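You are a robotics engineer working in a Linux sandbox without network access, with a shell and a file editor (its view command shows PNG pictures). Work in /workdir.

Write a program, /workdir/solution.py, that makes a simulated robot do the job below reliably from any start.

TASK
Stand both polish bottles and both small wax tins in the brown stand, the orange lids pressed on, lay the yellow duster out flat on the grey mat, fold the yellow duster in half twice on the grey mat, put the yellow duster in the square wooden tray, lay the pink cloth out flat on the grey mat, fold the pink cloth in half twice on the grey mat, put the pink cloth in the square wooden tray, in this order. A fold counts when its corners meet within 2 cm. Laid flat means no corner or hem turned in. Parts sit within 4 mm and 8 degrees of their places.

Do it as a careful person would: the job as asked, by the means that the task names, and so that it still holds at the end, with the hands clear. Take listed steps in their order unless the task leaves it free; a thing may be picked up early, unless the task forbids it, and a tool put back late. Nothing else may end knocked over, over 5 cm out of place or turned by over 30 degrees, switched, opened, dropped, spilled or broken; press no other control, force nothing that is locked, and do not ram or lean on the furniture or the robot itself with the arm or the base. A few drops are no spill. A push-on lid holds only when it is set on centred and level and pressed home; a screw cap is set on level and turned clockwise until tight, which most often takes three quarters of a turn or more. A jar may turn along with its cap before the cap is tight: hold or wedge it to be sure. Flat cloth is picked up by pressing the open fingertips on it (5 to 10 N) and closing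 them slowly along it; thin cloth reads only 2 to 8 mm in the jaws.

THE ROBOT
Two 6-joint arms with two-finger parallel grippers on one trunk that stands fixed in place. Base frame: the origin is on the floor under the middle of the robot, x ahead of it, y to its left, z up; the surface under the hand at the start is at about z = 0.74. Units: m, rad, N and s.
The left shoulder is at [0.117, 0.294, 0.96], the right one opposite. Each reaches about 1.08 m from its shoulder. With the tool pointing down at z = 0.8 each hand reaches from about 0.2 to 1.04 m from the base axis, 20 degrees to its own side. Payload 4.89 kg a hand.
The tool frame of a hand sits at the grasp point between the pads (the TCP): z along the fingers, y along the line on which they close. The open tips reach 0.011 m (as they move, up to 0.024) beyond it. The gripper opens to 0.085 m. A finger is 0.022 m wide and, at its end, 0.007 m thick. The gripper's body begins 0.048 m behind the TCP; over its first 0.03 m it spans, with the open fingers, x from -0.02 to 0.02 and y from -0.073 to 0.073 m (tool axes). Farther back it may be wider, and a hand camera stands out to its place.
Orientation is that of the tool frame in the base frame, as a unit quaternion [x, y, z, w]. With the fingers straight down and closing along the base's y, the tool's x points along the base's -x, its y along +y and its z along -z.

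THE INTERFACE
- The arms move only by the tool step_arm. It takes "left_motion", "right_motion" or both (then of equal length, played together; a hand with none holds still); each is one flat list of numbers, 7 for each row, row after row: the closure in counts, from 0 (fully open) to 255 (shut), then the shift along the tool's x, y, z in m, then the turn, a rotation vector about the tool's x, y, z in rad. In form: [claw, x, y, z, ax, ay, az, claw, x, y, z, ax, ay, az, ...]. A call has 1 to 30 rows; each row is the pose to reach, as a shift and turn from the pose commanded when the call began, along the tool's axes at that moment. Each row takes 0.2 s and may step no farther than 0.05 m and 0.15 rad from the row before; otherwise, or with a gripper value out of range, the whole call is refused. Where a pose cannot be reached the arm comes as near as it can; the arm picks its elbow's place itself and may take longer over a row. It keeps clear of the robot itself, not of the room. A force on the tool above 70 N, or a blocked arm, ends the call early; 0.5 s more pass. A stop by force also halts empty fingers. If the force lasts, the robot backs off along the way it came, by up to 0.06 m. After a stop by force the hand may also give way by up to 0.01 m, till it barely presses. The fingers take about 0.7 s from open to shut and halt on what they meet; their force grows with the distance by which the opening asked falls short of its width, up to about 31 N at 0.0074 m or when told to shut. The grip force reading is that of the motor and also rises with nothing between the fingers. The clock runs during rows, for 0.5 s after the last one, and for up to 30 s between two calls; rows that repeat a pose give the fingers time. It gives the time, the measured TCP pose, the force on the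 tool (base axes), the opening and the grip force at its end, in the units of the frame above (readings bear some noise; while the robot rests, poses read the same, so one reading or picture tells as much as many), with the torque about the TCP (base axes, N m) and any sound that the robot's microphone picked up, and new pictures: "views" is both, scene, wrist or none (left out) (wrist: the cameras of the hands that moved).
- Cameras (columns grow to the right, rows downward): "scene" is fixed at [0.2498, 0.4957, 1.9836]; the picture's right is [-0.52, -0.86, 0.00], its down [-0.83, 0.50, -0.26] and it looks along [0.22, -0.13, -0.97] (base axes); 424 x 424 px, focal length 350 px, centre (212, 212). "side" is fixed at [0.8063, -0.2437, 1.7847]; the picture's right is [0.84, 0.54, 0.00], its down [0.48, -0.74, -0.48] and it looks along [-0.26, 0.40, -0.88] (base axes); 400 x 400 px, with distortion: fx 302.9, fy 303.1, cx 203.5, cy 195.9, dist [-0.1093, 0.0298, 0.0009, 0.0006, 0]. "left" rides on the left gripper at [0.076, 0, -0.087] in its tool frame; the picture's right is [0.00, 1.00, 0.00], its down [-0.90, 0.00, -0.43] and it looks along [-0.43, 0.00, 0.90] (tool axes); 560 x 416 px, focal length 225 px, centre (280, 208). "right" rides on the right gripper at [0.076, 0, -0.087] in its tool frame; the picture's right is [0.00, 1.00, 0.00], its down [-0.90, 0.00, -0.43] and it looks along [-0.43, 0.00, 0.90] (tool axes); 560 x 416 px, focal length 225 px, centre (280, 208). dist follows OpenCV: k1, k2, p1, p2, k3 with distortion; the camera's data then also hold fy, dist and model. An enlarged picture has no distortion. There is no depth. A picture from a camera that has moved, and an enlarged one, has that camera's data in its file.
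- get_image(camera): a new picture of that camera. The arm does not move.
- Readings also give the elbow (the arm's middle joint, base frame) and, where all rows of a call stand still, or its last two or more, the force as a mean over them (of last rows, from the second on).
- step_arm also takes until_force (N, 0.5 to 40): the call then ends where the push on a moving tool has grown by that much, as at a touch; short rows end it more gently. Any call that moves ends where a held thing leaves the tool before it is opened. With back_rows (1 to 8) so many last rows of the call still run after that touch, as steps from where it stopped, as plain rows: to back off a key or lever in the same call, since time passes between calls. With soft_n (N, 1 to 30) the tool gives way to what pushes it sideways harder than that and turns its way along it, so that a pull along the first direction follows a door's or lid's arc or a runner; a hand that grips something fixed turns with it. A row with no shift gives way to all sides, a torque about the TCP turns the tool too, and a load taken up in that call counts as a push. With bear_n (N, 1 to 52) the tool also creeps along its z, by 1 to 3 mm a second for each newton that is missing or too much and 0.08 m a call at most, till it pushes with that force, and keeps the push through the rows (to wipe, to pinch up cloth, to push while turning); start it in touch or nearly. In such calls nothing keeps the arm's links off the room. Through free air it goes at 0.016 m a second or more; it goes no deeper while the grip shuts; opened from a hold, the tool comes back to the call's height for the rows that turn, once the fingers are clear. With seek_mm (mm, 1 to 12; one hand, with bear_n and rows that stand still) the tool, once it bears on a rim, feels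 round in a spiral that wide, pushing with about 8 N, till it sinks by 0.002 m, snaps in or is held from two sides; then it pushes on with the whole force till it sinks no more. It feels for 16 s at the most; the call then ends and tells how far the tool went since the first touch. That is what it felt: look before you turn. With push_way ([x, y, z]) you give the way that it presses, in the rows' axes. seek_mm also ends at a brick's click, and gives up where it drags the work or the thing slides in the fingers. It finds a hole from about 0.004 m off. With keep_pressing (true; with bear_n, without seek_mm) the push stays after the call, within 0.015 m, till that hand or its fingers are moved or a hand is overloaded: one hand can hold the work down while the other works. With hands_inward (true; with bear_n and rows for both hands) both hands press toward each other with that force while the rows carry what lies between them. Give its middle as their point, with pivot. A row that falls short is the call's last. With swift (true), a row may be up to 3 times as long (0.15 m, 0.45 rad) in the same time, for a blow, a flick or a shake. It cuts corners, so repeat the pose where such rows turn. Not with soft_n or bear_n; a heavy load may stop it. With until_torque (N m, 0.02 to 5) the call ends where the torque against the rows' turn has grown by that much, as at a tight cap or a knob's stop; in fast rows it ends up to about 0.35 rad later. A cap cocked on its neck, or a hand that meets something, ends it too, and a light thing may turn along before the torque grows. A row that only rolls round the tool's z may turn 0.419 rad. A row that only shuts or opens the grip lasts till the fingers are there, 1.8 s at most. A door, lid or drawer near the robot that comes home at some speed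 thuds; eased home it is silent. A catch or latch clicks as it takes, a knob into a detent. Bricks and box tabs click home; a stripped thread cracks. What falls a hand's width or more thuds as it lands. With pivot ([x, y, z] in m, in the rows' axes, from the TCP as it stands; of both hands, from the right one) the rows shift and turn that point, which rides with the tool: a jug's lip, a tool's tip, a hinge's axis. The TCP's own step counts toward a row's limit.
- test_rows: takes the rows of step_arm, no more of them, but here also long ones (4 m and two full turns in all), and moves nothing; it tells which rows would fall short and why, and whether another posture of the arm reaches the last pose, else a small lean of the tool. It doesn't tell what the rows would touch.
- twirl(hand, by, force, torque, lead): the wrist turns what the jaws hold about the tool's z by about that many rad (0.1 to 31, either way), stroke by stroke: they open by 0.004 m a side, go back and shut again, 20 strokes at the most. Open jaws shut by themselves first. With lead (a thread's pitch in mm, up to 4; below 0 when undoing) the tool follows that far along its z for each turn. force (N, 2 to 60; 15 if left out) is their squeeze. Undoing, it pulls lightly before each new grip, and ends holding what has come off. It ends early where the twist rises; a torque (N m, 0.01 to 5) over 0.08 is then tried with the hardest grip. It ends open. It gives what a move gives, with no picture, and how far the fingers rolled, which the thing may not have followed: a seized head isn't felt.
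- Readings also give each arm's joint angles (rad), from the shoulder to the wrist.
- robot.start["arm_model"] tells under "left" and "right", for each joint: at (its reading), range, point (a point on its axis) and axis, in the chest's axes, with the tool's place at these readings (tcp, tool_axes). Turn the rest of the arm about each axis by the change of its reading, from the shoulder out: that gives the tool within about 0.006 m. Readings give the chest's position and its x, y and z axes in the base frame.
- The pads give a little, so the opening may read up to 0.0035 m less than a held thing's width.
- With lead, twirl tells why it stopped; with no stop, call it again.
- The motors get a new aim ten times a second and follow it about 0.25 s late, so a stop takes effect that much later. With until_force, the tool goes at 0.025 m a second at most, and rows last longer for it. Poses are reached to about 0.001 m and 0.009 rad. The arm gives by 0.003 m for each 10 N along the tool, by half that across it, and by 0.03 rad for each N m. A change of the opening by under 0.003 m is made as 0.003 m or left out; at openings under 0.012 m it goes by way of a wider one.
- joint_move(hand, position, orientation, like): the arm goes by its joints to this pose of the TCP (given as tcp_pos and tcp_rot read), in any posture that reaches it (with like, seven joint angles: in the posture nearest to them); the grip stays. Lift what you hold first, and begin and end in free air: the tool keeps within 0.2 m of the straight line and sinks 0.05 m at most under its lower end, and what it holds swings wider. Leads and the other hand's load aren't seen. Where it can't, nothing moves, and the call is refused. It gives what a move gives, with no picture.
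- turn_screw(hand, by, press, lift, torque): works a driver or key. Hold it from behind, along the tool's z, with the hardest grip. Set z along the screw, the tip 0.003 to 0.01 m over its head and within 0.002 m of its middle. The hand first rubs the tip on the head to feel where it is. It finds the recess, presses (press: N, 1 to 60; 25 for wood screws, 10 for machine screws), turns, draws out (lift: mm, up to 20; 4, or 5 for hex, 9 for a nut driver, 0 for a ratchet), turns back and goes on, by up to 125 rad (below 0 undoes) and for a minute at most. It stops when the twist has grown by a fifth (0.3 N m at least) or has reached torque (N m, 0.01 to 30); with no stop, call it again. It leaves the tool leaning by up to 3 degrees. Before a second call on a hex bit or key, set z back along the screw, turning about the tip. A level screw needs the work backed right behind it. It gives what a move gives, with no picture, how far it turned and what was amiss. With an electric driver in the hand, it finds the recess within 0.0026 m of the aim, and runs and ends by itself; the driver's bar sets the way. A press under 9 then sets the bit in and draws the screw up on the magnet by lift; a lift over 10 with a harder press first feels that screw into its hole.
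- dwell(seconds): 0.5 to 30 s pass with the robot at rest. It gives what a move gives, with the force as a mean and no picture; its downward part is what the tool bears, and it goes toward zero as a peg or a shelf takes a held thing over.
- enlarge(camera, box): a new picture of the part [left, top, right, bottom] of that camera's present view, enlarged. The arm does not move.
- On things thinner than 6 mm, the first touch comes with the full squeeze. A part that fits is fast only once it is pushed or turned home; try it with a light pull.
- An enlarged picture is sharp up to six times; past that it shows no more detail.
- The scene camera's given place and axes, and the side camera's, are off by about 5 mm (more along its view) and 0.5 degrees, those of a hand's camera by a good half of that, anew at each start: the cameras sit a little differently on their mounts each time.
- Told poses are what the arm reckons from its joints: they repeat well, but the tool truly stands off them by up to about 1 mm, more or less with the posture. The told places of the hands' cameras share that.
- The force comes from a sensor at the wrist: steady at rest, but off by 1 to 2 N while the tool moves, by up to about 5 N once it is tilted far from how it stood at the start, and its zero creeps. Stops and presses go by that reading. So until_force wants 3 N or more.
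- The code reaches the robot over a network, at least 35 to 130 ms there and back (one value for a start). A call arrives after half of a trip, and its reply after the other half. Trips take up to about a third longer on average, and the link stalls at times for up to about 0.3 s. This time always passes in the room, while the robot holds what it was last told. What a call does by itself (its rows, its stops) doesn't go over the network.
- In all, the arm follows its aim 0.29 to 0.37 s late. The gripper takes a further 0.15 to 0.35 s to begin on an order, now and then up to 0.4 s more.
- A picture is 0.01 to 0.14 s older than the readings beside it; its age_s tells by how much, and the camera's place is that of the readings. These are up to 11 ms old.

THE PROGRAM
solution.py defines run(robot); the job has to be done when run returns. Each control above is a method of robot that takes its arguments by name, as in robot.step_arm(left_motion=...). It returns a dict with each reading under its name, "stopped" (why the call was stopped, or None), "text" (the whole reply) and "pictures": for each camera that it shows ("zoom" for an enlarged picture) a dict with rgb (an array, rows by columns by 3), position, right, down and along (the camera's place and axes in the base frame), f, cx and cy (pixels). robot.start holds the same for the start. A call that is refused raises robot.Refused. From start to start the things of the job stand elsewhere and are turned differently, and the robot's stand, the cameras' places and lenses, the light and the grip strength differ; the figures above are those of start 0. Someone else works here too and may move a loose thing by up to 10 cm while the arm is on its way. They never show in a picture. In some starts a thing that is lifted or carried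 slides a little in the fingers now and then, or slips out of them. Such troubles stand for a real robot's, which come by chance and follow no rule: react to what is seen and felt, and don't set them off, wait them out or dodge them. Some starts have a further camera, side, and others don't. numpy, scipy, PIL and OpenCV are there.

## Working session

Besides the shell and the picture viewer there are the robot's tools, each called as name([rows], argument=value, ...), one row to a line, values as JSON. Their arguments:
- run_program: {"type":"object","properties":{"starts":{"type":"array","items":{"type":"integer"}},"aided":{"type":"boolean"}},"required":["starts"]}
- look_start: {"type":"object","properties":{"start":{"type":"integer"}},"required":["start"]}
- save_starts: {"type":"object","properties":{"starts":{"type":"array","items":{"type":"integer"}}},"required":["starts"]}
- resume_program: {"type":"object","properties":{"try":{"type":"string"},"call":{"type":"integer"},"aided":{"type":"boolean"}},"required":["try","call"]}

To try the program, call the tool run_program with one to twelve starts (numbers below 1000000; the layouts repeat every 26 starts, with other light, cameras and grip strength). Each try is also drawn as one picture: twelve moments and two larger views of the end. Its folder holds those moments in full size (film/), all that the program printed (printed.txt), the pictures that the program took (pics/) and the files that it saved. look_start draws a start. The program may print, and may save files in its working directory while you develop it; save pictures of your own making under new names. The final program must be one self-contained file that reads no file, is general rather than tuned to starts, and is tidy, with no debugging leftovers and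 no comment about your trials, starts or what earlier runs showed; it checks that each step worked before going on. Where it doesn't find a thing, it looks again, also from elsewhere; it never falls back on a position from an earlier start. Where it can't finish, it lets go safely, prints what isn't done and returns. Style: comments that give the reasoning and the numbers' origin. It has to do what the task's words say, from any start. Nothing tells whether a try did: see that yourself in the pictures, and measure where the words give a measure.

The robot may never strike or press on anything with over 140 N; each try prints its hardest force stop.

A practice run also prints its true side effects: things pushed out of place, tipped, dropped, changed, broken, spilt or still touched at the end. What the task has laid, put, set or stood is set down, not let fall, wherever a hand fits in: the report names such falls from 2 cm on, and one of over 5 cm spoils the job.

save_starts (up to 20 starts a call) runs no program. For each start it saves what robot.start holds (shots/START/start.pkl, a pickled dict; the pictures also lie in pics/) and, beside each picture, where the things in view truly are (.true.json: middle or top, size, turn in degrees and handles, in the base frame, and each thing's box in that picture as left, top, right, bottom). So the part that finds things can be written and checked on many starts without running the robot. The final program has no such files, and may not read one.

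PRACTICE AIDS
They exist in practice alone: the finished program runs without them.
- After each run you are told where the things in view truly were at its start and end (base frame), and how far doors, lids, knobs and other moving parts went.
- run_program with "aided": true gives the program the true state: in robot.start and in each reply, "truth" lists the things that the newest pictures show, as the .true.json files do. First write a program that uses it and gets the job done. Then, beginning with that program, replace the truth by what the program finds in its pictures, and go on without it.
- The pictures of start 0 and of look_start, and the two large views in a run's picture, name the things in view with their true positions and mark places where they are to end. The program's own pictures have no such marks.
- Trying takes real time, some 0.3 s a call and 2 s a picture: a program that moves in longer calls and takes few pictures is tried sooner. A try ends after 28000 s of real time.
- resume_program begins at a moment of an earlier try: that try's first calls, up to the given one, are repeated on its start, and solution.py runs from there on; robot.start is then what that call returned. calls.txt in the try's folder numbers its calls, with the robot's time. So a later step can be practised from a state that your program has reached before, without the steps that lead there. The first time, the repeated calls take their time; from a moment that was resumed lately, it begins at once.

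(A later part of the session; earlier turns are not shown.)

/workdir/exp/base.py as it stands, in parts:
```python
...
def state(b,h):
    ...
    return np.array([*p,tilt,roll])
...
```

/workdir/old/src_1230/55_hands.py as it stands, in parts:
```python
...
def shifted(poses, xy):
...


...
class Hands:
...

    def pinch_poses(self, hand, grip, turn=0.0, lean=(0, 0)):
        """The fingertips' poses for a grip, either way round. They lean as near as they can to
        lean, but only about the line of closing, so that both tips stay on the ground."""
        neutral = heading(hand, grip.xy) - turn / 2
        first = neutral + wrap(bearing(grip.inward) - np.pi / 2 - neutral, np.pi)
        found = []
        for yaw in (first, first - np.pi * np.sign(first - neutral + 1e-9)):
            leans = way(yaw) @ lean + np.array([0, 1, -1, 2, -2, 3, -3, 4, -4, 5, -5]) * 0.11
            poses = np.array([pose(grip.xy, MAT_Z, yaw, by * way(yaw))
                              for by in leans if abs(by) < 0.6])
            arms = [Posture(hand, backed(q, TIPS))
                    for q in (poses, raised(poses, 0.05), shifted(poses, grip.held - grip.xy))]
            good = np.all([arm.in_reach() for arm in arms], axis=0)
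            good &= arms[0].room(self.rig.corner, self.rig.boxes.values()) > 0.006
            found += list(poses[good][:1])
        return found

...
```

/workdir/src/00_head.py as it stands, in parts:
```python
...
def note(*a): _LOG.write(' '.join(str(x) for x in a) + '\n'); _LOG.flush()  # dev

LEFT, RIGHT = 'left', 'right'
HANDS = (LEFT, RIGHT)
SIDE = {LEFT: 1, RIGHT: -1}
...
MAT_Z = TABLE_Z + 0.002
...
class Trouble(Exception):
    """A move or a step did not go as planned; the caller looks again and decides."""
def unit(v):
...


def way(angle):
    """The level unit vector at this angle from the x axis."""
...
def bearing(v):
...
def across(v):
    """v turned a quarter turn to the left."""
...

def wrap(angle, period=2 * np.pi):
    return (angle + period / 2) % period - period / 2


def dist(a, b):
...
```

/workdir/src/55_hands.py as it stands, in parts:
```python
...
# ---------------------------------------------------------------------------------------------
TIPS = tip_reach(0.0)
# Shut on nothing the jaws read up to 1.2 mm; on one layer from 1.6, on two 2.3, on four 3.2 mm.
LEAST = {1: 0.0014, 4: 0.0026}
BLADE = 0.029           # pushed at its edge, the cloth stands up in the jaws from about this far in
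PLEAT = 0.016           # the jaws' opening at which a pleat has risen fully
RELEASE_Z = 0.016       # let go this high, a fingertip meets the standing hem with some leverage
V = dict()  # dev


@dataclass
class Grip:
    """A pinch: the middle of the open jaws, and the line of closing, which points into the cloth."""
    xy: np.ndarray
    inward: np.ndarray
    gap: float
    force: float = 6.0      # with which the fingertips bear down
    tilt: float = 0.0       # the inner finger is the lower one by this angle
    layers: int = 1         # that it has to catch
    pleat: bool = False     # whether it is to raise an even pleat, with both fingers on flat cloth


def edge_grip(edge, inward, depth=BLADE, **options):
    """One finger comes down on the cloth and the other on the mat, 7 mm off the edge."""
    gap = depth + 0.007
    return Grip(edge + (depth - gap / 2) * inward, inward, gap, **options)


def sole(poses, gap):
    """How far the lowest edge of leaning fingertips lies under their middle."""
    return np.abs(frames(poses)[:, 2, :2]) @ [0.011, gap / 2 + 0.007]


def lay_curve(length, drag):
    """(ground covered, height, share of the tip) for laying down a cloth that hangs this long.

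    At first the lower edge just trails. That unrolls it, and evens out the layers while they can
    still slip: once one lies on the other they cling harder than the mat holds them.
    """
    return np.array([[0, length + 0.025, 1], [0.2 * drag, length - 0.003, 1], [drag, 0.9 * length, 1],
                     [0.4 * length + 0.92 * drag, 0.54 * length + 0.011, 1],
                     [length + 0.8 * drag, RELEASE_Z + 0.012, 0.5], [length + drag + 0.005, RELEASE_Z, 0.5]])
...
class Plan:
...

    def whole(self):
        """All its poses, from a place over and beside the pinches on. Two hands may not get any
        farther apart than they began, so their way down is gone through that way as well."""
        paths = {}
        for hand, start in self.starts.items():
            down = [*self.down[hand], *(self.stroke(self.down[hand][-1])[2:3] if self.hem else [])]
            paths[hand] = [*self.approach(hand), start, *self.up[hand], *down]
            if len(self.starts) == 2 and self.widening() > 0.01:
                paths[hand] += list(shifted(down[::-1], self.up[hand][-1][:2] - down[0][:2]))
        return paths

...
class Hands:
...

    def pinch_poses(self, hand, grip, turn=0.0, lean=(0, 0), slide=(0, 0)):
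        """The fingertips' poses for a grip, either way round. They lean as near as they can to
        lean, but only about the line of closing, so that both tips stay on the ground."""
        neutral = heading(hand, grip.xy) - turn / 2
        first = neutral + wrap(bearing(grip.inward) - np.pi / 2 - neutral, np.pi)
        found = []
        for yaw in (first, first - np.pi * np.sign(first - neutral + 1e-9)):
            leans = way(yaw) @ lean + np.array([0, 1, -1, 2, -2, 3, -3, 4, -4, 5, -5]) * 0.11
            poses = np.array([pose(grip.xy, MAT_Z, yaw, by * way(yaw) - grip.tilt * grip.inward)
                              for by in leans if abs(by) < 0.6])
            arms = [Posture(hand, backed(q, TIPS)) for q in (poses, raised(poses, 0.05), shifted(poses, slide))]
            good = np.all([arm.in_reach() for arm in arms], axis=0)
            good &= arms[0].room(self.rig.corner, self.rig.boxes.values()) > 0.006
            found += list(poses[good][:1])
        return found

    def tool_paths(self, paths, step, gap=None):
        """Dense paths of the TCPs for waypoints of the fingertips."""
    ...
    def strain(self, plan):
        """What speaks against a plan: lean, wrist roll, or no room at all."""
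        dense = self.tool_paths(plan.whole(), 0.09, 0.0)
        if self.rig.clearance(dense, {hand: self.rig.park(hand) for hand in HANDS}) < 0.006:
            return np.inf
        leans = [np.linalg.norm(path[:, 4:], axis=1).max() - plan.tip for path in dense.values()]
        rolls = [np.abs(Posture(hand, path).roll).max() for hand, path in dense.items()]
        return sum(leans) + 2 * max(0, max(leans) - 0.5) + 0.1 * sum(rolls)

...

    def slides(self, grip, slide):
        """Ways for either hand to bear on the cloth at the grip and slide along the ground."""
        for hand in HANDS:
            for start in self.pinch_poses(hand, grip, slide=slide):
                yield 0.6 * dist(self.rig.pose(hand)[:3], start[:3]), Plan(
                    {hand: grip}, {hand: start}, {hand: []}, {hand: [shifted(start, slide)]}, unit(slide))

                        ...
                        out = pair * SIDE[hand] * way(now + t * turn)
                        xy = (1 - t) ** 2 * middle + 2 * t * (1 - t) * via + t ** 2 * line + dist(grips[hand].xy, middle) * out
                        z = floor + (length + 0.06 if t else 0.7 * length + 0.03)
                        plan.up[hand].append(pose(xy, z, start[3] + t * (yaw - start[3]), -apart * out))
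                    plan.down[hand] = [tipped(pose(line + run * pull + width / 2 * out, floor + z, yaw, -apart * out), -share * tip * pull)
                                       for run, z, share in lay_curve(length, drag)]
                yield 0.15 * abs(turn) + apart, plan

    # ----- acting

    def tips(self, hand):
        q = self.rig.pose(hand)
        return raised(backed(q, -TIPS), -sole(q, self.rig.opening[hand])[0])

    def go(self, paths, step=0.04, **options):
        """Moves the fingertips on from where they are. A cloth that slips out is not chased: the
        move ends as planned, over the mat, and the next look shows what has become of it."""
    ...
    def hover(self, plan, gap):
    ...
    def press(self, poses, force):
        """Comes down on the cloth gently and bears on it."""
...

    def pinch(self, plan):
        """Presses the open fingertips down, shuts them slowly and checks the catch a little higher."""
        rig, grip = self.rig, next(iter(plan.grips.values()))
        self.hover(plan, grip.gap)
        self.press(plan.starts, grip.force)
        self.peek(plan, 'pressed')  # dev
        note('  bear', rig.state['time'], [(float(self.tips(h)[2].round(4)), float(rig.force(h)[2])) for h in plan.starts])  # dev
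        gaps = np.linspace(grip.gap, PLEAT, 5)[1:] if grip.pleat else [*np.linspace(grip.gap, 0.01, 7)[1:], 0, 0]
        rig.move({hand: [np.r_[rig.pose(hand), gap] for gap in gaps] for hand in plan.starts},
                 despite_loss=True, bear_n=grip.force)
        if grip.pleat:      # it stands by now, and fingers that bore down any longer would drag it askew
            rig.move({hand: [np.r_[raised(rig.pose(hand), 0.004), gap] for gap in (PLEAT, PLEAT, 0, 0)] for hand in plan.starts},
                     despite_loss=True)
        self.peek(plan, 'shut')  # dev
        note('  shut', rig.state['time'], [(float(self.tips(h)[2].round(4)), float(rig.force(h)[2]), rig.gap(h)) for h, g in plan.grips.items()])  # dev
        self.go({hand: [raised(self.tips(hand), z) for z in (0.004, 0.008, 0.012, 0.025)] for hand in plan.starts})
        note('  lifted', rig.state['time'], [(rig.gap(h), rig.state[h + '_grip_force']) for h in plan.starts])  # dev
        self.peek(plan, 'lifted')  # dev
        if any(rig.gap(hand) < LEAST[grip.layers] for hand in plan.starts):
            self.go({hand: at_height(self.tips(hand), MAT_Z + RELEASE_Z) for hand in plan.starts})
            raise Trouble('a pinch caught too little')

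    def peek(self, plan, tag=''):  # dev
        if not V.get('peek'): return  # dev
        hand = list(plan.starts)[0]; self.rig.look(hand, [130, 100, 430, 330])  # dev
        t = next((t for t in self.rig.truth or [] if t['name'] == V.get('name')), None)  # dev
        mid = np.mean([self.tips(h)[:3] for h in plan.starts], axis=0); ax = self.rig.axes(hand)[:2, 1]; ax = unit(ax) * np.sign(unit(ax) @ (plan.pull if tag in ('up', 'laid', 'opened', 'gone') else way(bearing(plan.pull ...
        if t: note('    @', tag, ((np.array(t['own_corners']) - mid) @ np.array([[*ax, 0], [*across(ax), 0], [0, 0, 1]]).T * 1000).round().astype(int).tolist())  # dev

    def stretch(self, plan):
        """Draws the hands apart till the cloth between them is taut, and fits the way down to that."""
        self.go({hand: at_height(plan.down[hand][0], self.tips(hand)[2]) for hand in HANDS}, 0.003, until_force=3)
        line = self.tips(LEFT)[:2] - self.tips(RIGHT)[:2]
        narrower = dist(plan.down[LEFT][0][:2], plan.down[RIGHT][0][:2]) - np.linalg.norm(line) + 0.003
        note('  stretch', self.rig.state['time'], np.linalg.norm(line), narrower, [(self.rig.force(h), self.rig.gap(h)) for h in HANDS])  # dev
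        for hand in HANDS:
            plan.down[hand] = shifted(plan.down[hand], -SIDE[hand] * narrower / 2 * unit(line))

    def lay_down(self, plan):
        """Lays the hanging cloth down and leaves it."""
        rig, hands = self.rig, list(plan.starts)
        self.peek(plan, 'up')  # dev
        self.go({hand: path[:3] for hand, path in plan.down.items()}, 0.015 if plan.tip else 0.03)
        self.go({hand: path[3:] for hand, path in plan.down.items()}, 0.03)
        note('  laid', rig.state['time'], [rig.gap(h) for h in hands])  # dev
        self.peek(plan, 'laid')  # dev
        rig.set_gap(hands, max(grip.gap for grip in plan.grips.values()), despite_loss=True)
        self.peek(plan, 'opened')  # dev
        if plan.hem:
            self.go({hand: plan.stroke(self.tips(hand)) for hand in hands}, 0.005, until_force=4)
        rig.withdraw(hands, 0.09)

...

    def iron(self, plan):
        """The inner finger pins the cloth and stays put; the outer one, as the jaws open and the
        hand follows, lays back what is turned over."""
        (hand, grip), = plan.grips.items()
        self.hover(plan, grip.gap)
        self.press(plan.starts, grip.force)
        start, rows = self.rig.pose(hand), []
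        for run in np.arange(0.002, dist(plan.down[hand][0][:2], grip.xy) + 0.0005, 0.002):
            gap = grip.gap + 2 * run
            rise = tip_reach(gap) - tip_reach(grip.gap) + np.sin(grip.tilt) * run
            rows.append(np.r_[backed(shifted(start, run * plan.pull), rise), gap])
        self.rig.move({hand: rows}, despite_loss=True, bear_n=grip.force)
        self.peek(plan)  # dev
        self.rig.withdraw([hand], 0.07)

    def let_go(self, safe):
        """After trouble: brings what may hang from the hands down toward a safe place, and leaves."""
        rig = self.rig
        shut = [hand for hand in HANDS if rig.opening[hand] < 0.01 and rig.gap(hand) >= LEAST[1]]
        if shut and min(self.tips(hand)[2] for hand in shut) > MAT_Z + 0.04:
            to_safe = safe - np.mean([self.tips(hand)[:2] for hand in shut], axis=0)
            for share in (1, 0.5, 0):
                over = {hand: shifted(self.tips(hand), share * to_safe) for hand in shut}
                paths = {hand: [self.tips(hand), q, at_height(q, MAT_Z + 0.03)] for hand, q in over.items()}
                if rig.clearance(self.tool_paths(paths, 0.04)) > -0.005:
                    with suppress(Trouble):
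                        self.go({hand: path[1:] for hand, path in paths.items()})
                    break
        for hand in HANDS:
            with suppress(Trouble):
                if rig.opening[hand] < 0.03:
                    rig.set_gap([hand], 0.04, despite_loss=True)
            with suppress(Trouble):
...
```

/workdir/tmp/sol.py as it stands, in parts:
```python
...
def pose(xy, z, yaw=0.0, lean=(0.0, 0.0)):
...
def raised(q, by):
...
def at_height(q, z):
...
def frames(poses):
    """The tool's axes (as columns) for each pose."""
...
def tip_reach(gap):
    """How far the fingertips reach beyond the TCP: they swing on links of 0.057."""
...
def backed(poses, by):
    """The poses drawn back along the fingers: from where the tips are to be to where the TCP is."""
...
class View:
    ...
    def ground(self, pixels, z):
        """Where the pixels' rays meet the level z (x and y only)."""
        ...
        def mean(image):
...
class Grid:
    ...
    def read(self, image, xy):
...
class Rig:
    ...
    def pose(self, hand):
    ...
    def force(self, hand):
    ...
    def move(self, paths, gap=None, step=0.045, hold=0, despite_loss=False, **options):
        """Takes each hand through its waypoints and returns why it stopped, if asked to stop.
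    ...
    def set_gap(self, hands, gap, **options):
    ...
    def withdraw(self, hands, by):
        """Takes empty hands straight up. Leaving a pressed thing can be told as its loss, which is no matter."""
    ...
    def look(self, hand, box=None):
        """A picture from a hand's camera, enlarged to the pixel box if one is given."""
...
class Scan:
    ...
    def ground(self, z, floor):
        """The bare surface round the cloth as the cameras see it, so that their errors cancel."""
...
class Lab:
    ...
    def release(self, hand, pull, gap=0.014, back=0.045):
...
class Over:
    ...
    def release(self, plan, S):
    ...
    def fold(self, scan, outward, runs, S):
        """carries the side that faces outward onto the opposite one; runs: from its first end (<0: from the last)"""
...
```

View /workdir/tmp/m.png

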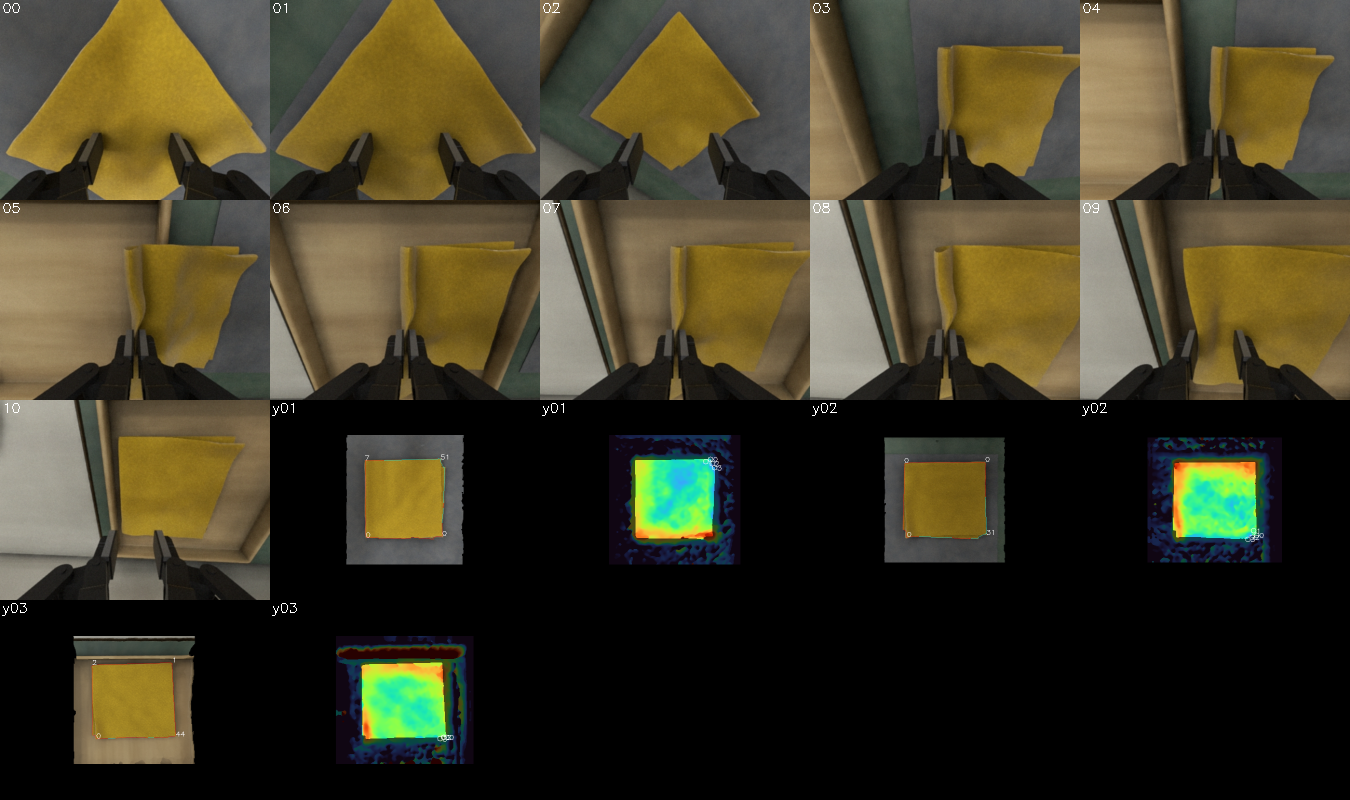

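```bash
cd /workdir; for r in 054 057 059 060; do echo == $r; grep -h "OVER\|VEE\|closed\|@ lifted\|@ gone\|scan y\|PROBE\|probe" runs/${r}_*/log.txt | cut -c1-250; done; cat exp/h2.py | tail -12; cat tmp/fake.py; cat tmp/t22.py
```

```text
== 054
scan y 1 448.6 739 area 0.0913 open 0.99 e1 296 e2 434 [0.89, 0.22, 0.56, 0.87] [[0.52, 0.414, 0.751], [0.529, 0.127, 0.743], [0.84, 0.121, 0.746], [0.83, 0.417, 0.743]]
OVER {'tip': 0.75, 'verbose': 1, 'out': array([-0.0101, -0.9999])} ['left', 'right'] [ 0.03 -1.  ] [array([0., 0., 0.]), array([0.  , 0.44, 0.  ])]
@ lifted 463.7 [0.0026, 0.0026] tips [[-254, 126, 18], [-257, -127, 16]] c [[-258, -154, 19], [-13, -154, 1], [2, 158, 3], [-262, 151, 18]]
@ gone 474.3 [0.0157, 0.0157] tips [[29, 126, 47], [16, -145, 44]] c [[-4, -151, 18], [-13, -155, 1], [5, 157, 3], [-8, 154, 17]]
scan y 2 488.0 827 area 0.0449 open 0.49 e1 20 e2 313 [0.0, 0.73, 0.0, 0.04] [[0.532, 0.122, 0.76], [0.528, 0.131, 0.743], [0.841, 0.122, 0.745], [0.837, 0.135, 0.759]]
== 057
scan y 1 468.1 15 area 0.0459 open 0.51 e1 11 e2 300 [0.93, 0.12, 0.17, 0.48] [[0.724, 0.304, 0.745], [0.43, 0.314, 0.745], [0.424, 0.321, 0.745], [0.72, 0.314, 0.743]]
PROBE {'side': 180, 'at': 0.03, 'depth': 0.036, 'h': 0.002, 'follow': 1} torque [-0.07 -0.14  0.01] 4.66
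   closed [(0.0057, np.float64(6.2), [-0.1, -0.04, -0.01], 0.0008)]
scan y 2 499.6 99 area 0.0450 open 0.49 e1 18 e2 287 [1.0, 0.06, 0.23, 0.02] [[0.72, 0.302, 0.745], [0.436, 0.317, 0.761], [0.434, 0.32, 0.743], [0.716, 0.311, 0.743]]
PROBE {'side': 0, 'at': 0.03, 'depth': 0.045, 'h': 0.002, 'stop': 0.02, 'look': 1, 'follow': 1} torque [-0.07  0.13  0.01] 4.33
   closed [(0.0191, np.float64(4.8), [-0.08, 0.09, 0.01], 0.0001)]
scan y 3 531.8 182 area 0.0442 open 0.49 e1 16 e2 282 [0.0, 0.05, 0.08, 0.11] [[0.716, 0.303, 0.747], [0.439, 0.311, 0.757], [0.434, 0.317, 0.743], [0.704, 0.307, 0.743]]
PROBE {'side': 270, 'at': 0.02, 'gap': 0.075, 'stop': 0.03, 'look': 1} torque [ 0.01 -0.06  0.01] 3.88
   closed [(0.0292, np.float64(6.5), [-0.03, 0.07, -0.01], 0.002)]
scan y 4 570.9 308 area 0.0413 open 0.46 e1 12 e2 238 [0.2, 0.12, 1.0, 0.74] [[0.686, 0.274, 0.744], [0.449, 0.295, 0.756], [0.45, 0.292, 0.744], [0.684, 0.281, 0.743]]
== 059
scan y 1 468.1 14 area 0.0459 open 0.51 e1 11 e2 300 [0.98, 0.0, 0.1, 0.23, 0.59] [[0.724, 0.304, 0.745], [0.43, 0.314, 0.745], [0.424, 0.321, 0.745], [0.72, 0.314, 0.743]]
VEE {'mode': 'vee', 'out': 180, 'insets': (0.06,), 'depth': 0.038, 'h': 0.002} ['left'] 0.294 [array([ 1.5 ,  0.04, -0.  ])]
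   closed [(0.0036, np.float64(4.7), [-0.07, -0.05, 0.0], 0.0006)]
@ lifted 482.5 [0.0036] tips [[-31, -60, 19]] c [[-296, -14, 3], [-10, -30, 23], [-13, -32, 24], [-291, -23, 1]]
@ gone 499.5 [0.0456] tips [[0, -60, 61]] c [[-5, 6, 1], [-2, -15, 4], [2, -22, 4], [6, -6, 1]]
scan y 2 511.3 160 area 0.0224 open 0.27 e1 16 e2 30 [0.09, 0.0, 0.0, 0.04, 0.0] [[0.464, 0.282, 0.743], [0.462, 0.303, 0.746], [0.459, 0.311, 0.746], [0.454, 0.295, 0.743]]
== 060
scan y 1 468.1 15 area 0.0459 open 0.51 e1 11 e2 300 [1.0, 0.0, 0.0, 0.02, 0.41, 0.71] [[0.724, 0.304, 0.745], [0.43, 0.314, 0.745], [0.424, 0.321, 0.745], [0.72, 0.314, 0.743]]
VEE {'mode': 'vee', 'out': 180, 'insets': (0.026, 0.135), 'depth': 0.036, 'h': 0.002, 's0': -0.03} ['right', 'left'] 0.294 [array([ 1.5 ,  0.04, -0.  ]), array([-1.64,  0.01, -0.44])]
   closed [(0.0036, np.float64(5.7), [0.03, 0.0, -0.02], 0.0003), (0.0044, np.float64(7.8), [-0.05, 0.06, -0.11], 0.0)]
@ lifted 483.1 [0.0036, 0.004] tips [[-29, -26, 17], [-28, -136, 19]] c [[-292, -13, 3], [-26, -17, 37], [-28, -17, 25], [-288, -21, 1]]
@ gone 500.3 [0.0437, 0.0433] tips [[0, -27, 60], [1, -136, 61]] c [[-12, 14, 1], [-1, -7, 18], [-2, -16, 9], [2, -3, 1]]
scan y 2 516.5 189 area 0.0244 open 0.28 e1 22 e2 33 [0.0, 0.0, 0.0, 0.01, 0.0] [[0.433, 0.319, 0.743], [0.424, 0.341, 0.76], [0.426, 0.35, 0.751], [0.421, 0.337, 0.743]]


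def run(robot):
    L = Lab(robot, PKL, YELLOW, (0.68, 0.27)); rig, hands, c = L.rig, L.hands, L.c
    o = Over(L); scan = c.scan()
    note([(round(h.length, 3), h.inward.round(2)) for h in scan.hems])
    for outward, runs, S in P['folds']:
        scan = o.fold(scan, way(np.radians(outward)), runs, S)
import sys,pickle,time,glob; sys.path.insert(0,'tmp')
from sol import *
import sol
from summ import things
class FakeRobot:
    class Refused(Exception): pass
    def __init__(s):
        s.p={LEFT:np.array([0.45,0.5,1.05]),RIGHT:np.array([0.5,-0.3,1.05])}
        s.R={h:DOWN.copy() for h in HANDS}; s.yaw={h:0.0 for h in HANDS}; s.g={h:JAW for h in HANDS}; s.t=0; s.calls=0; s.trace=[]
        s.start=s.read(None)
    def read(s,stopped):
        d=dict(time=round(s.t,1),text='',stopped=stopped)
        for h in HANDS:
            d[h+'_tcp_pos']=list(s.p[h]); d[h+'_tcp_rot']=list(Rotation.from_matrix(s.R[h]).as_quat())
            d[h+'_wrist_force']=[0,0,0]; d[h+'_finger_gap']=max(s.g[h],0.004); d[h+'_grip_force']=0
            d[h+'_joint angles']=[0]*6+[SIDE[h]*(s.yaw[h]-heading(h,s.p[h]))]
        return d
    def step_arm(s,left_motion=None,right_motion=None,until_force=None,bear_n=None,**o):
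        m={h:np.reshape(x,(-1,7)) for h,x in ((LEFT,left_motion),(RIGHT,right_motion)) if x is not None}
        n={len(x) for x in m.values()}; assert len(n)==1 and max(n)<=30
        p0={h:s.p[h].copy() for h in m}; R0={h:s.R[h].copy() for h in m}
        s.calls+=1; s.t+=0.6
        for i in range(max(n)):
            s.t+=0.2
            for h,rows in m.items():
                p=p0[h]+R0[h]@rows[i,1:4]; R=R0[h]@Rotation.from_rotvec(rows[i,4:]).as_matrix()
                if dist(p,s.p[h])>0.05 or Rotation.from_matrix(R@s.R[h].T).magnitude()>0.15: raise s.Refused('step too long %s %s'%(dist(p,s.p[h]),Rotation.from_matrix(R@s.R[h].T).magnitude()))
                s.yaw[h]+=wrap(bearing(-R[:2,0])-s.yaw[h]); s.p[h]=p; s.R[h]=R; s.g[h]=JAW*(1-rows[i,0]/255)
                s.trace.append((h,p.copy(),s.yaw[h],s.g[h]))
            if until_force and any((s.p[h]+s.R[h][:,2]*tip_reach(s.g[h]))[2]<MAT_Z+0.002 for h in m): return s.read('the force has changed by as much as was asked')
        return s.read(None)
def load(f,shift=None):
    d=pickle.load(open(f'runs/{f}.pkl','rb')); fab=YELLOW if d['name'][0]=='y' else PINK
    views=[dict(p) for p in d['views']]; c=np.array(d['centre'])
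    if shift is not None:
        for p in views: p['position']=np.array(p['position'])+np.r_[shift,0]
        c=c+shift
    return Scan([View(p,d['mount']) for p in views],d['grey'],fab,c,d.get('half',0.26),d.get('floor',MAT_Z)),d
def matof(s): return np.array([k[1] for k in things(s) if k[0]=='grey mat'][0][:2])
def rig_for(mat):
    rig=Rig(FakeRobot()); rig.mat=mat; rig.corner=mat+WALLS
    st=mat+[-0.015,-0.411]
    rig.keep_clear_of('stand', st, way(np.pi / 2), STAND_HALF, SEAT[LID] + LID.height)
    rig.keep_clear_of('bottles', st + [0, -0.07], way(np.pi / 2), (0.05, 0.02), SEAT[BOTTLE] + BOTTLE.height)
    rig.keep_clear_of('tray', mat+[0.18,-0.415], way(np.pi/2), TRAY_HALF, TRAY_RIM)
    rig.robot.p={h:rig.park(h)[:3] for h in HANDS}; rig.robot.R={h:frames(rig.park(h))[0] for h in HANDS}; rig.robot.yaw={h:rig.park(h)[3] for h in HANDS}
    rig.state=rig.robot.read(None)
    return rig
sol.note=lambda *a: print(*a) if not str(a[0]).startswith(('  bear','  shut','  lifted','  laid','  ironed','  stretch','  !!','  plans')) else None
Cloth.show=lambda *a: None
def synth(centre,a,b,yaw=0.0):
    sc=Scan.__new__(Scan); sc.grid=g=Grid(centre,0.26,0.001)
    d=g.points()-centre
    sc.mask,contour=largest_patch((np.abs(d@way(yaw))<a/2)&(np.abs(d@across(way(yaw)))<b/2))
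    sc.height=np.where(sc.mask,0.0015,0).astype(np.float32); sc.trust=np.ones(sc.mask.shape); sc.area=a*b; sc.middle=np.array(centre)
    sc.trace(contour); sc.corners=sc.find_corners(); return sc
from fake import *
import traceback
out=[]
sol.note=lambda *a: out.append(' '.join(map(str,a))) if not str(a[0]).startswith(('  bear','  shut','  lifted','  laid','  ironed','  stretch','  !!','  plans')) else None
class P: pass
for s in map(int,sys.argv[1:]):
    mat=matof(s); print('==',s,mat)
    for rep in range(1):
        rig=rig_for(mat); tray=Tray(rig); tray.middle,tray.along=mat+[0.18,-0.415],way(1.5)
        tray.find=lambda: rig.travel({LEFT: rig.park(LEFT), RIGHT: rig.vantage(RIGHT, tray.middle, 0.42, heading(RIGHT, tray.middle))}, JAW, hold=2)
        tray.seen_in=lambda *a: False
        v=P(); v.picture=None; rig.look=lambda *a: v; rig.grey={RIGHT:0}; rig.truth=[]
        h=Hands(rig); h.chance=np.random.default_rng(s)
        c=Cloth(rig,h,tray,PINK); out.clear(); T=time.time()
        try:
            sc=synth(c.site,0.292,0.313,0.05+rep*np.pi/2)
            c.fold_once(sc)
            if c.open_side is None: raise Trouble('no fold1')
            y=bearing(c.open_side); sc=synth(c.place,0.158,0.293,y)
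            c.fold_again(sc)
            sc=synth(c.place,0.148,0.158,bearing(c.ridge_side))
            out.append('onmat %s %s'%(c.on_mat(sc.outline),(c.place-mat).round(2)))
            c.stow(sc)
        except Trouble as e: out.append('TROUBLE %s'%e)
        except Exception: traceback.print_exc()
        print('  ',' | '.join(x.strip().replace('array','') for x in out),'%.1fs'%(time.time()-T))
```

```bash
cd /workdir; rm -rf old/src_1900; cp -r src old/src_1900; cat tmp/ed.py; cat > tmp/e1.py <<'EOF'
from ed import *
f='src/55_hands.py'
s=open(f).read()
a=s.index('TIPS = tip_reach'); b=s.index('    def whole(self):')
s=s[:a]+'''TIPS = tip_reach(0.0)
BLADE = 0.029           # pushed at its edge, the cloth stands up in the jaws from about this far in
TUCK = 0.037            # pinned this far in, it buckles into a pleat, and the hem itself stays flat
RELEASE_Z = 0.016       # let go this high, a fingertip meets the standing hem with some leverage
# Shut on nothing the jaws read up to 1.2 mm; on one layer from 1.6, on two 2.3, on four 3.2 mm.
ONE_LAYER, FOUR_LAYERS = 0.0014, 0.0029
V = dict()  # dev


@dataclass
class Grip:
    """A pinch: the middle of the open jaws, and the line of closing, which points into the cloth."""
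    xy: np.ndarray
    inward: np.ndarray
    gap: float
    force: float = 6.0      # with which the fingertips bear down
    tilt: float = 0.0       # the inner finger is the lower one by this angle
    least: float = ONE_LAYER    # what the shut jaws have to read
    pinned: bool = False    # whether the inner finger stays put while the jaws shut
    upright: bool = False   # whether the hand may not lean to make room for the other one

    @property
    def held(self):
        """The point of the cloth that comes to lie at the fingertips."""
        return self.xy + self.gap / 2 * self.inward


def edge_grip(edge, inward, depth=BLADE, **options):
    """One finger comes down on the cloth and the other on the mat, 7 mm off the edge."""
    gap = depth + 0.007
    return Grip(edge + (depth - gap / 2) * inward, inward, gap, **options)


def tuck_grip(edge, inward, layers=1, depth=TUCK, **options):
    """The outer finger is the lower one by what the pressed layers are thick, so it gets them all."""
    return edge_grip(edge, inward, depth, tilt=-0.001 * layers / (depth + 0.014), pinned=True, **options)


def sole(poses, gap):
    """How far the lowest edge of leaning fingertips lies under their middle."""
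    return np.abs(frames(poses)[:, 2, :2]) @ [0.011, gap / 2 + 0.007]


def lay_curve(length, drag):
    """(ground covered, height) for laying down a cloth that hangs this long.

    At first the lower edge just trails, which unrolls it.
    """
    return np.array([[0, length + 0.025], [0.2 * drag, length - 0.003], [drag, 0.9 * length],
                     [0.4 * length + 0.92 * drag, 0.54 * length + 0.011],
                     [length + 0.8 * drag, RELEASE_Z + 0.012], [length + drag + 0.005, RELEASE_Z]])


def fold_curve(length):
    """The same for halving a cloth of this length that hangs from one end.

    The hands go backward till the lower half lies, and then forward over it on an arc about the
    fold. So the held end keeps its face up: one that is turned over in the jaws stays bent.
    """
    hung, half, drag = length - TUCK, length / 2, 0.07
    out = [[0, hung + 0.025], [-0.2 * drag, hung - 0.003], [-drag, 0.9 * hung],
           [-drag - 0.55 * half, hung - 0.62 * half], [-drag - 0.95 * half, hung - 0.95 * half]]
    end = np.array([-0.014 - TUCK, RELEASE_Z + 0.002])      # the free end is dragged along by 14 mm
    back = [end + (out[-1] - end) * left for left in ((0.7, 0.88), (0.4, 0.6), (0.15, 0.25), (0, 0))]
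    return np.array(out + back)


@dataclass
class Plan:
    """A move with cloth for one hand or two: from the pinches up, and then down to the release."""
    grips: dict
    starts: dict
    up: dict
    down: dict
    pull: np.ndarray        # the way that the hands go at the end
    turn: float = 0.0       # by how much the cloth is turned on the way
    hem: bool = False       # whether a hem is held, which has to be stroked down at the end

    def leads(self, side):
        """Whether that side of the cloth, as it lies now, is to the fore on the way down."""
        return turned(side, self.turn) @ self.pull > 0

    def stroke(self, end, floor=MAT_Z):
        """A hem keeps the bend that it had in the jaws; the rear finger lays it over and presses it."""
        half = max(grip.gap for grip in self.grips.values()) / 2
        return [at_height(shifted(end, (half + run) * self.pull), floor + z)
                for run, z in ((0, RELEASE_Z - 0.003), (0.010, 0.008), (0.015, 0.004), (0.015, -0.006))]

'''+s[b:]
s=s.replace(".max() - plan.tip for path",".max() for path")
a=s.index('    def slides(self'); b=s.index('    # ----- acting')
s=s[:a]+'''    def slides(self, grip, slide, turn=0.0):
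        """Ways for either hand to bear on the cloth at the grip and slide along the ground."""
        for hand in HANDS:
            for start in self.pinch_poses(hand, grip, turn):
                path = [pose(grip.xy + t * slide, MAT_Z, start[3] + t * turn, turned(start[4:], t * turn))
                        for t in np.linspace(0, 1, 5)[1:]]
                yield 0.6 * dist(self.rig.pose(hand)[:3], start[:3]), Plan(
                    {hand: grip}, {hand: start}, {hand: []}, {hand: path}, unit(slide), turn)

    def hangs(self, grips, curve, width, line, pull, steady=False):
        """Ways to lift a cloth by the grips (given by hand), let it hang over line and lay it down
        by the curve along pull. Two hands end up abreast, width apart, and lean away from each
        other as need be. Steady ones keep the lean with which they pinched."""
        middle = np.mean([grip.xy for grip in grips.values()], axis=0)
        if len(grips) == 2:
            now = bearing(grips[LEFT].xy - grips[RIGHT].xy)
            turns = [wrap(bearing(then) - now) for then in (across(pull), -across(pull))
                     if min(np.sin(now), then[1]) > -0.75]      # else the arms would cross
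            turns = [turn for turn in turns if abs(turn) < 2.0]
            yielding = [hand for hand in HANDS if not grips[hand].upright]
            leans = [{hand: angle * (hand in yielding) for hand in HANDS}
                     for angle in ((0, 0.2, 0.35) if len(yielding) == 2 else (0.33, 0.44, 0.55))]
        else:
            (hand, grip), = grips.items()
            now, turns, leans = 0, [wrap(bearing(pull) - bearing(sense * grip.inward)) for sense in (1, -1)], [{hand: 0}]
        for turn, apart in itertools.product(turns, leans):
            outs = {hand: (len(grips) - 1) * SIDE[hand] * way(now) for hand in grips}
            ways = [self.pinch_poses(hand, grip, turn, -apart[hand] * outs[hand]) for hand, grip in grips.items()]
            for starts in itertools.product(*ways):
                plan = Plan(grips, dict(zip(grips, starts)), {}, {}, pull, turn, hem=True)
                for hand, start in plan.starts.items():
                    grip, out = grips[hand], outs[hand]
                    lean = start[4:] + grip.tilt * grip.inward if steady else -apart[hand] * out
                    yaw = start[3] + turn - wrap(start[3] + turn - bearing(across(pull)), np.pi)
                    plan.up[hand] = [pose(middle + t * (line - middle) + dist(grip.xy, middle) * turned(out, t * turn),
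                                          MAT_Z + (curve[0, 1] + 0.035 if t else 0.7 * curve[0, 1] + 0.012),
                                          start[3] + t * (yaw - start[3]), turned(lean, t * turn)) for t in np.linspace(0, 1, 7)]
                    plan.down[hand] = [pose(line + run * pull + width / 2 * turned(out, turn), MAT_Z + z, yaw, turned(lean, turn))
                                       for run, z in curve]
                yield 0.15 * abs(turn) + max(apart.values()), plan

'''+s[b:]
a=s.index('    def pinch(self, plan):'); b=s.index('    def peek(self')
s=s[:a]+'''    def closing(self, hand, grip):
        """Waypoints, with their openings, that shut the jaws slowly along the ground."""
        here = self.rig.pose(hand)
        if not grip.pinned:
            return [np.r_[here, gap] for gap in (*np.linspace(grip.gap, 0.01, 7)[1:], 0, 0)]
        middle, rows = backed(here, -tip_reach(grip.gap)), []
        for gap in (*np.linspace(grip.gap, 0.008, 10)[1:], 0.003, 0, 0):
            # The tilt grows as the fingers near each other, so that both keep their heights.
            tilt = grip.tilt * (grip.gap - max(gap, 0.008)) / (max(gap, 0.008) + 0.007)
            q = shifted(middle, (grip.gap - gap) / 2 * grip.inward) - np.r_[0, 0, 0, 0, tilt * grip.inward]
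            rows.append(np.r_[backed(raised(q, sole(q, gap)[0] - sole(middle, grip.gap)[0]), tip_reach(gap)), gap])
        return rows

    def pinch(self, plan):
        """Presses the open fingertips down, shuts them slowly and checks the catch a little higher."""
        rig, grip = self.rig, next(iter(plan.grips.values()))
        self.hover(plan, grip.gap)
        self.press(plan.starts, grip.force)
        self.peek(plan, 'pressed')  # dev
        note('  bear', rig.state['time'], [(float(self.tips(h)[2].round(4)), float(rig.force(h)[2])) for h in plan.starts])  # dev
        rig.move({hand: self.closing(hand, grip) for hand, grip in plan.grips.items()}, despite_loss=True, bear_n=grip.force)
        note('  shut', rig.state['time'], [(float(self.tips(h)[2].round(4)), float(rig.force(h)[2]), rig.gap(h)) for h, g in plan.grips.items()])  # dev
        self.go({hand: [raised(self.tips(hand), z) for z in (0.004, 0.008, 0.012, 0.025)] for hand in plan.starts})
        note('  lifted', rig.state['time'], [(rig.gap(h), rig.state[h + '_grip_force']) for h in plan.starts])  # dev
        self.peek(plan, 'lifted')  # dev
        if any(rig.gap(hand) < grip.least for hand, grip in plan.grips.items()):
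            self.go({hand: at_height(self.tips(hand), MAT_Z + RELEASE_Z) for hand in plan.starts})
            raise Trouble('a pinch caught too little')

'''+s[b:]
a=s.index('    def peek(self'); b=s.index('    def stretch(self')
s=s[:a]+'''    def peek(self, plan, tag=''):  # dev
        if not V.get('peek'): return  # dev
        hand = next((h for h, g in plan.grips.items() if g.upright), list(plan.starts)[0]); im = self.rig.look(hand, [100, 60, 460, 328]).rgb[:, :, ::-1]  # dev
        cv2.imwrite('peek_%s_%03d_%s.jpg' % (V['tag'], V.setdefault('n', 0), tag), cv2.resize(im, (360, 268), interpolation=cv2.INTER_AREA)); V['n'] += 1  # dev
        t = next((t for t in self.rig.truth or [] if t['name'] == V.get('name')), None)  # dev
        mid = self.tips(hand)[:3] * [1, 1, 0] + [0, 0, MAT_Z]; ax = turned(plan.pull, -plan.turn) if tag in ('pressed', 'lifted') else plan.pull  # dev
        if t: note('    @', tag, ((np.array(t['own_corners']) - mid) @ np.array([[*ax, 0], [*across(ax), 0], [0, 0, 1]]).T * 1000).round().astype(int).tolist())  # dev

'''+s[b:]
a=s.index('    def lay_down(self'); b=s.index('    def iron(self')
s=s[:a]+'''    def release(self, plan, floor=MAT_Z):
        """Leaves what has been laid down on that level."""
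        rig, hands = self.rig, list(plan.starts)
        note('  laid', rig.state['time'], [rig.gap(h) for h in hands])  # dev
        self.peek(plan, 'laid')  # dev
        rig.set_gap(hands, max(grip.gap for grip in plan.grips.values()), despite_loss=True)
        if plan.hem:
            self.go({hand: plan.stroke(self.tips(hand), floor) for hand in hands}, 0.005, until_force=4)
        rig.withdraw(hands, 0.09)

    def drag(self, plan):
        """Slides the cloth as it lies: the pads grip it better than the mat does."""
        (hand, grip), = plan.grips.items()
        self.hover(plan, grip.gap)
        self.press(plan.starts, grip.force)
        path = self.tool_paths({hand: [plan.starts[hand], *plan.down[hand]]}, 0.012)[hand]
        sunk = self.tips(hand)[2] - MAT_Z
        self.rig.move({hand: raised(path, sunk)}, despite_loss=True, bear_n=grip.force)
        self.rig.withdraw([hand], 0.07)

'''+s[b:]
s=s.replace("dist(plan.down[hand][0][:2], grip.xy) + 0.0005","dist(plan.down[hand][-1][:2], grip.xy) + 0.0005")
s=s.replace("LEAST[1]","ONE_LAYER")
s=s.replace("def pinch_poses(self, hand, grip, turn=0.0, lean=(0, 0), slide=(0, 0)):","def pinch_poses(self, hand, grip, turn=0.0, lean=(0, 0)):")
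s=s.replace("for q in (poses, raised(poses, 0.05), shifted(poses, slide))]","for q in (poses, raised(poses, 0.05))]")
open(f,'w').write(s)
f='src/00_head.py'
s=open(f).read()
s=s.replace('''def wrap(angle''','''def turned(v, angle):
    return np.cos(angle) * np.asarray(v) + np.sin(angle) * across(v)


def wrap(angle''')
open(f,'w').write(s)
EOF
cd /workdir; PYTHONPATH=tmp python3 tmp/e1.py
```

```text
def sub(path, old, new, count=1):
    path='src/'+path if not path.startswith(('src/','tmp/','exp/')) else path
    s=open(path).read()
    assert s.count(old)>=1, (path, old[:70])
    if count==1: assert s.count(old)==1, (path, old[:70], s.count(old))
    open(path,'w').write(s.replace(old,new))
def between(path, start, end, new):
    path='src/'+path if not path.startswith(('src/','tmp/','exp/')) else path
    s=open(path).read()
    assert s.count(start)==1,(path,start,s.count(start))
    i=s.index(start); j=s.index(end,i) if end else len(s)
    open(path,'w').write(s[:i]+new+s[j:])
```

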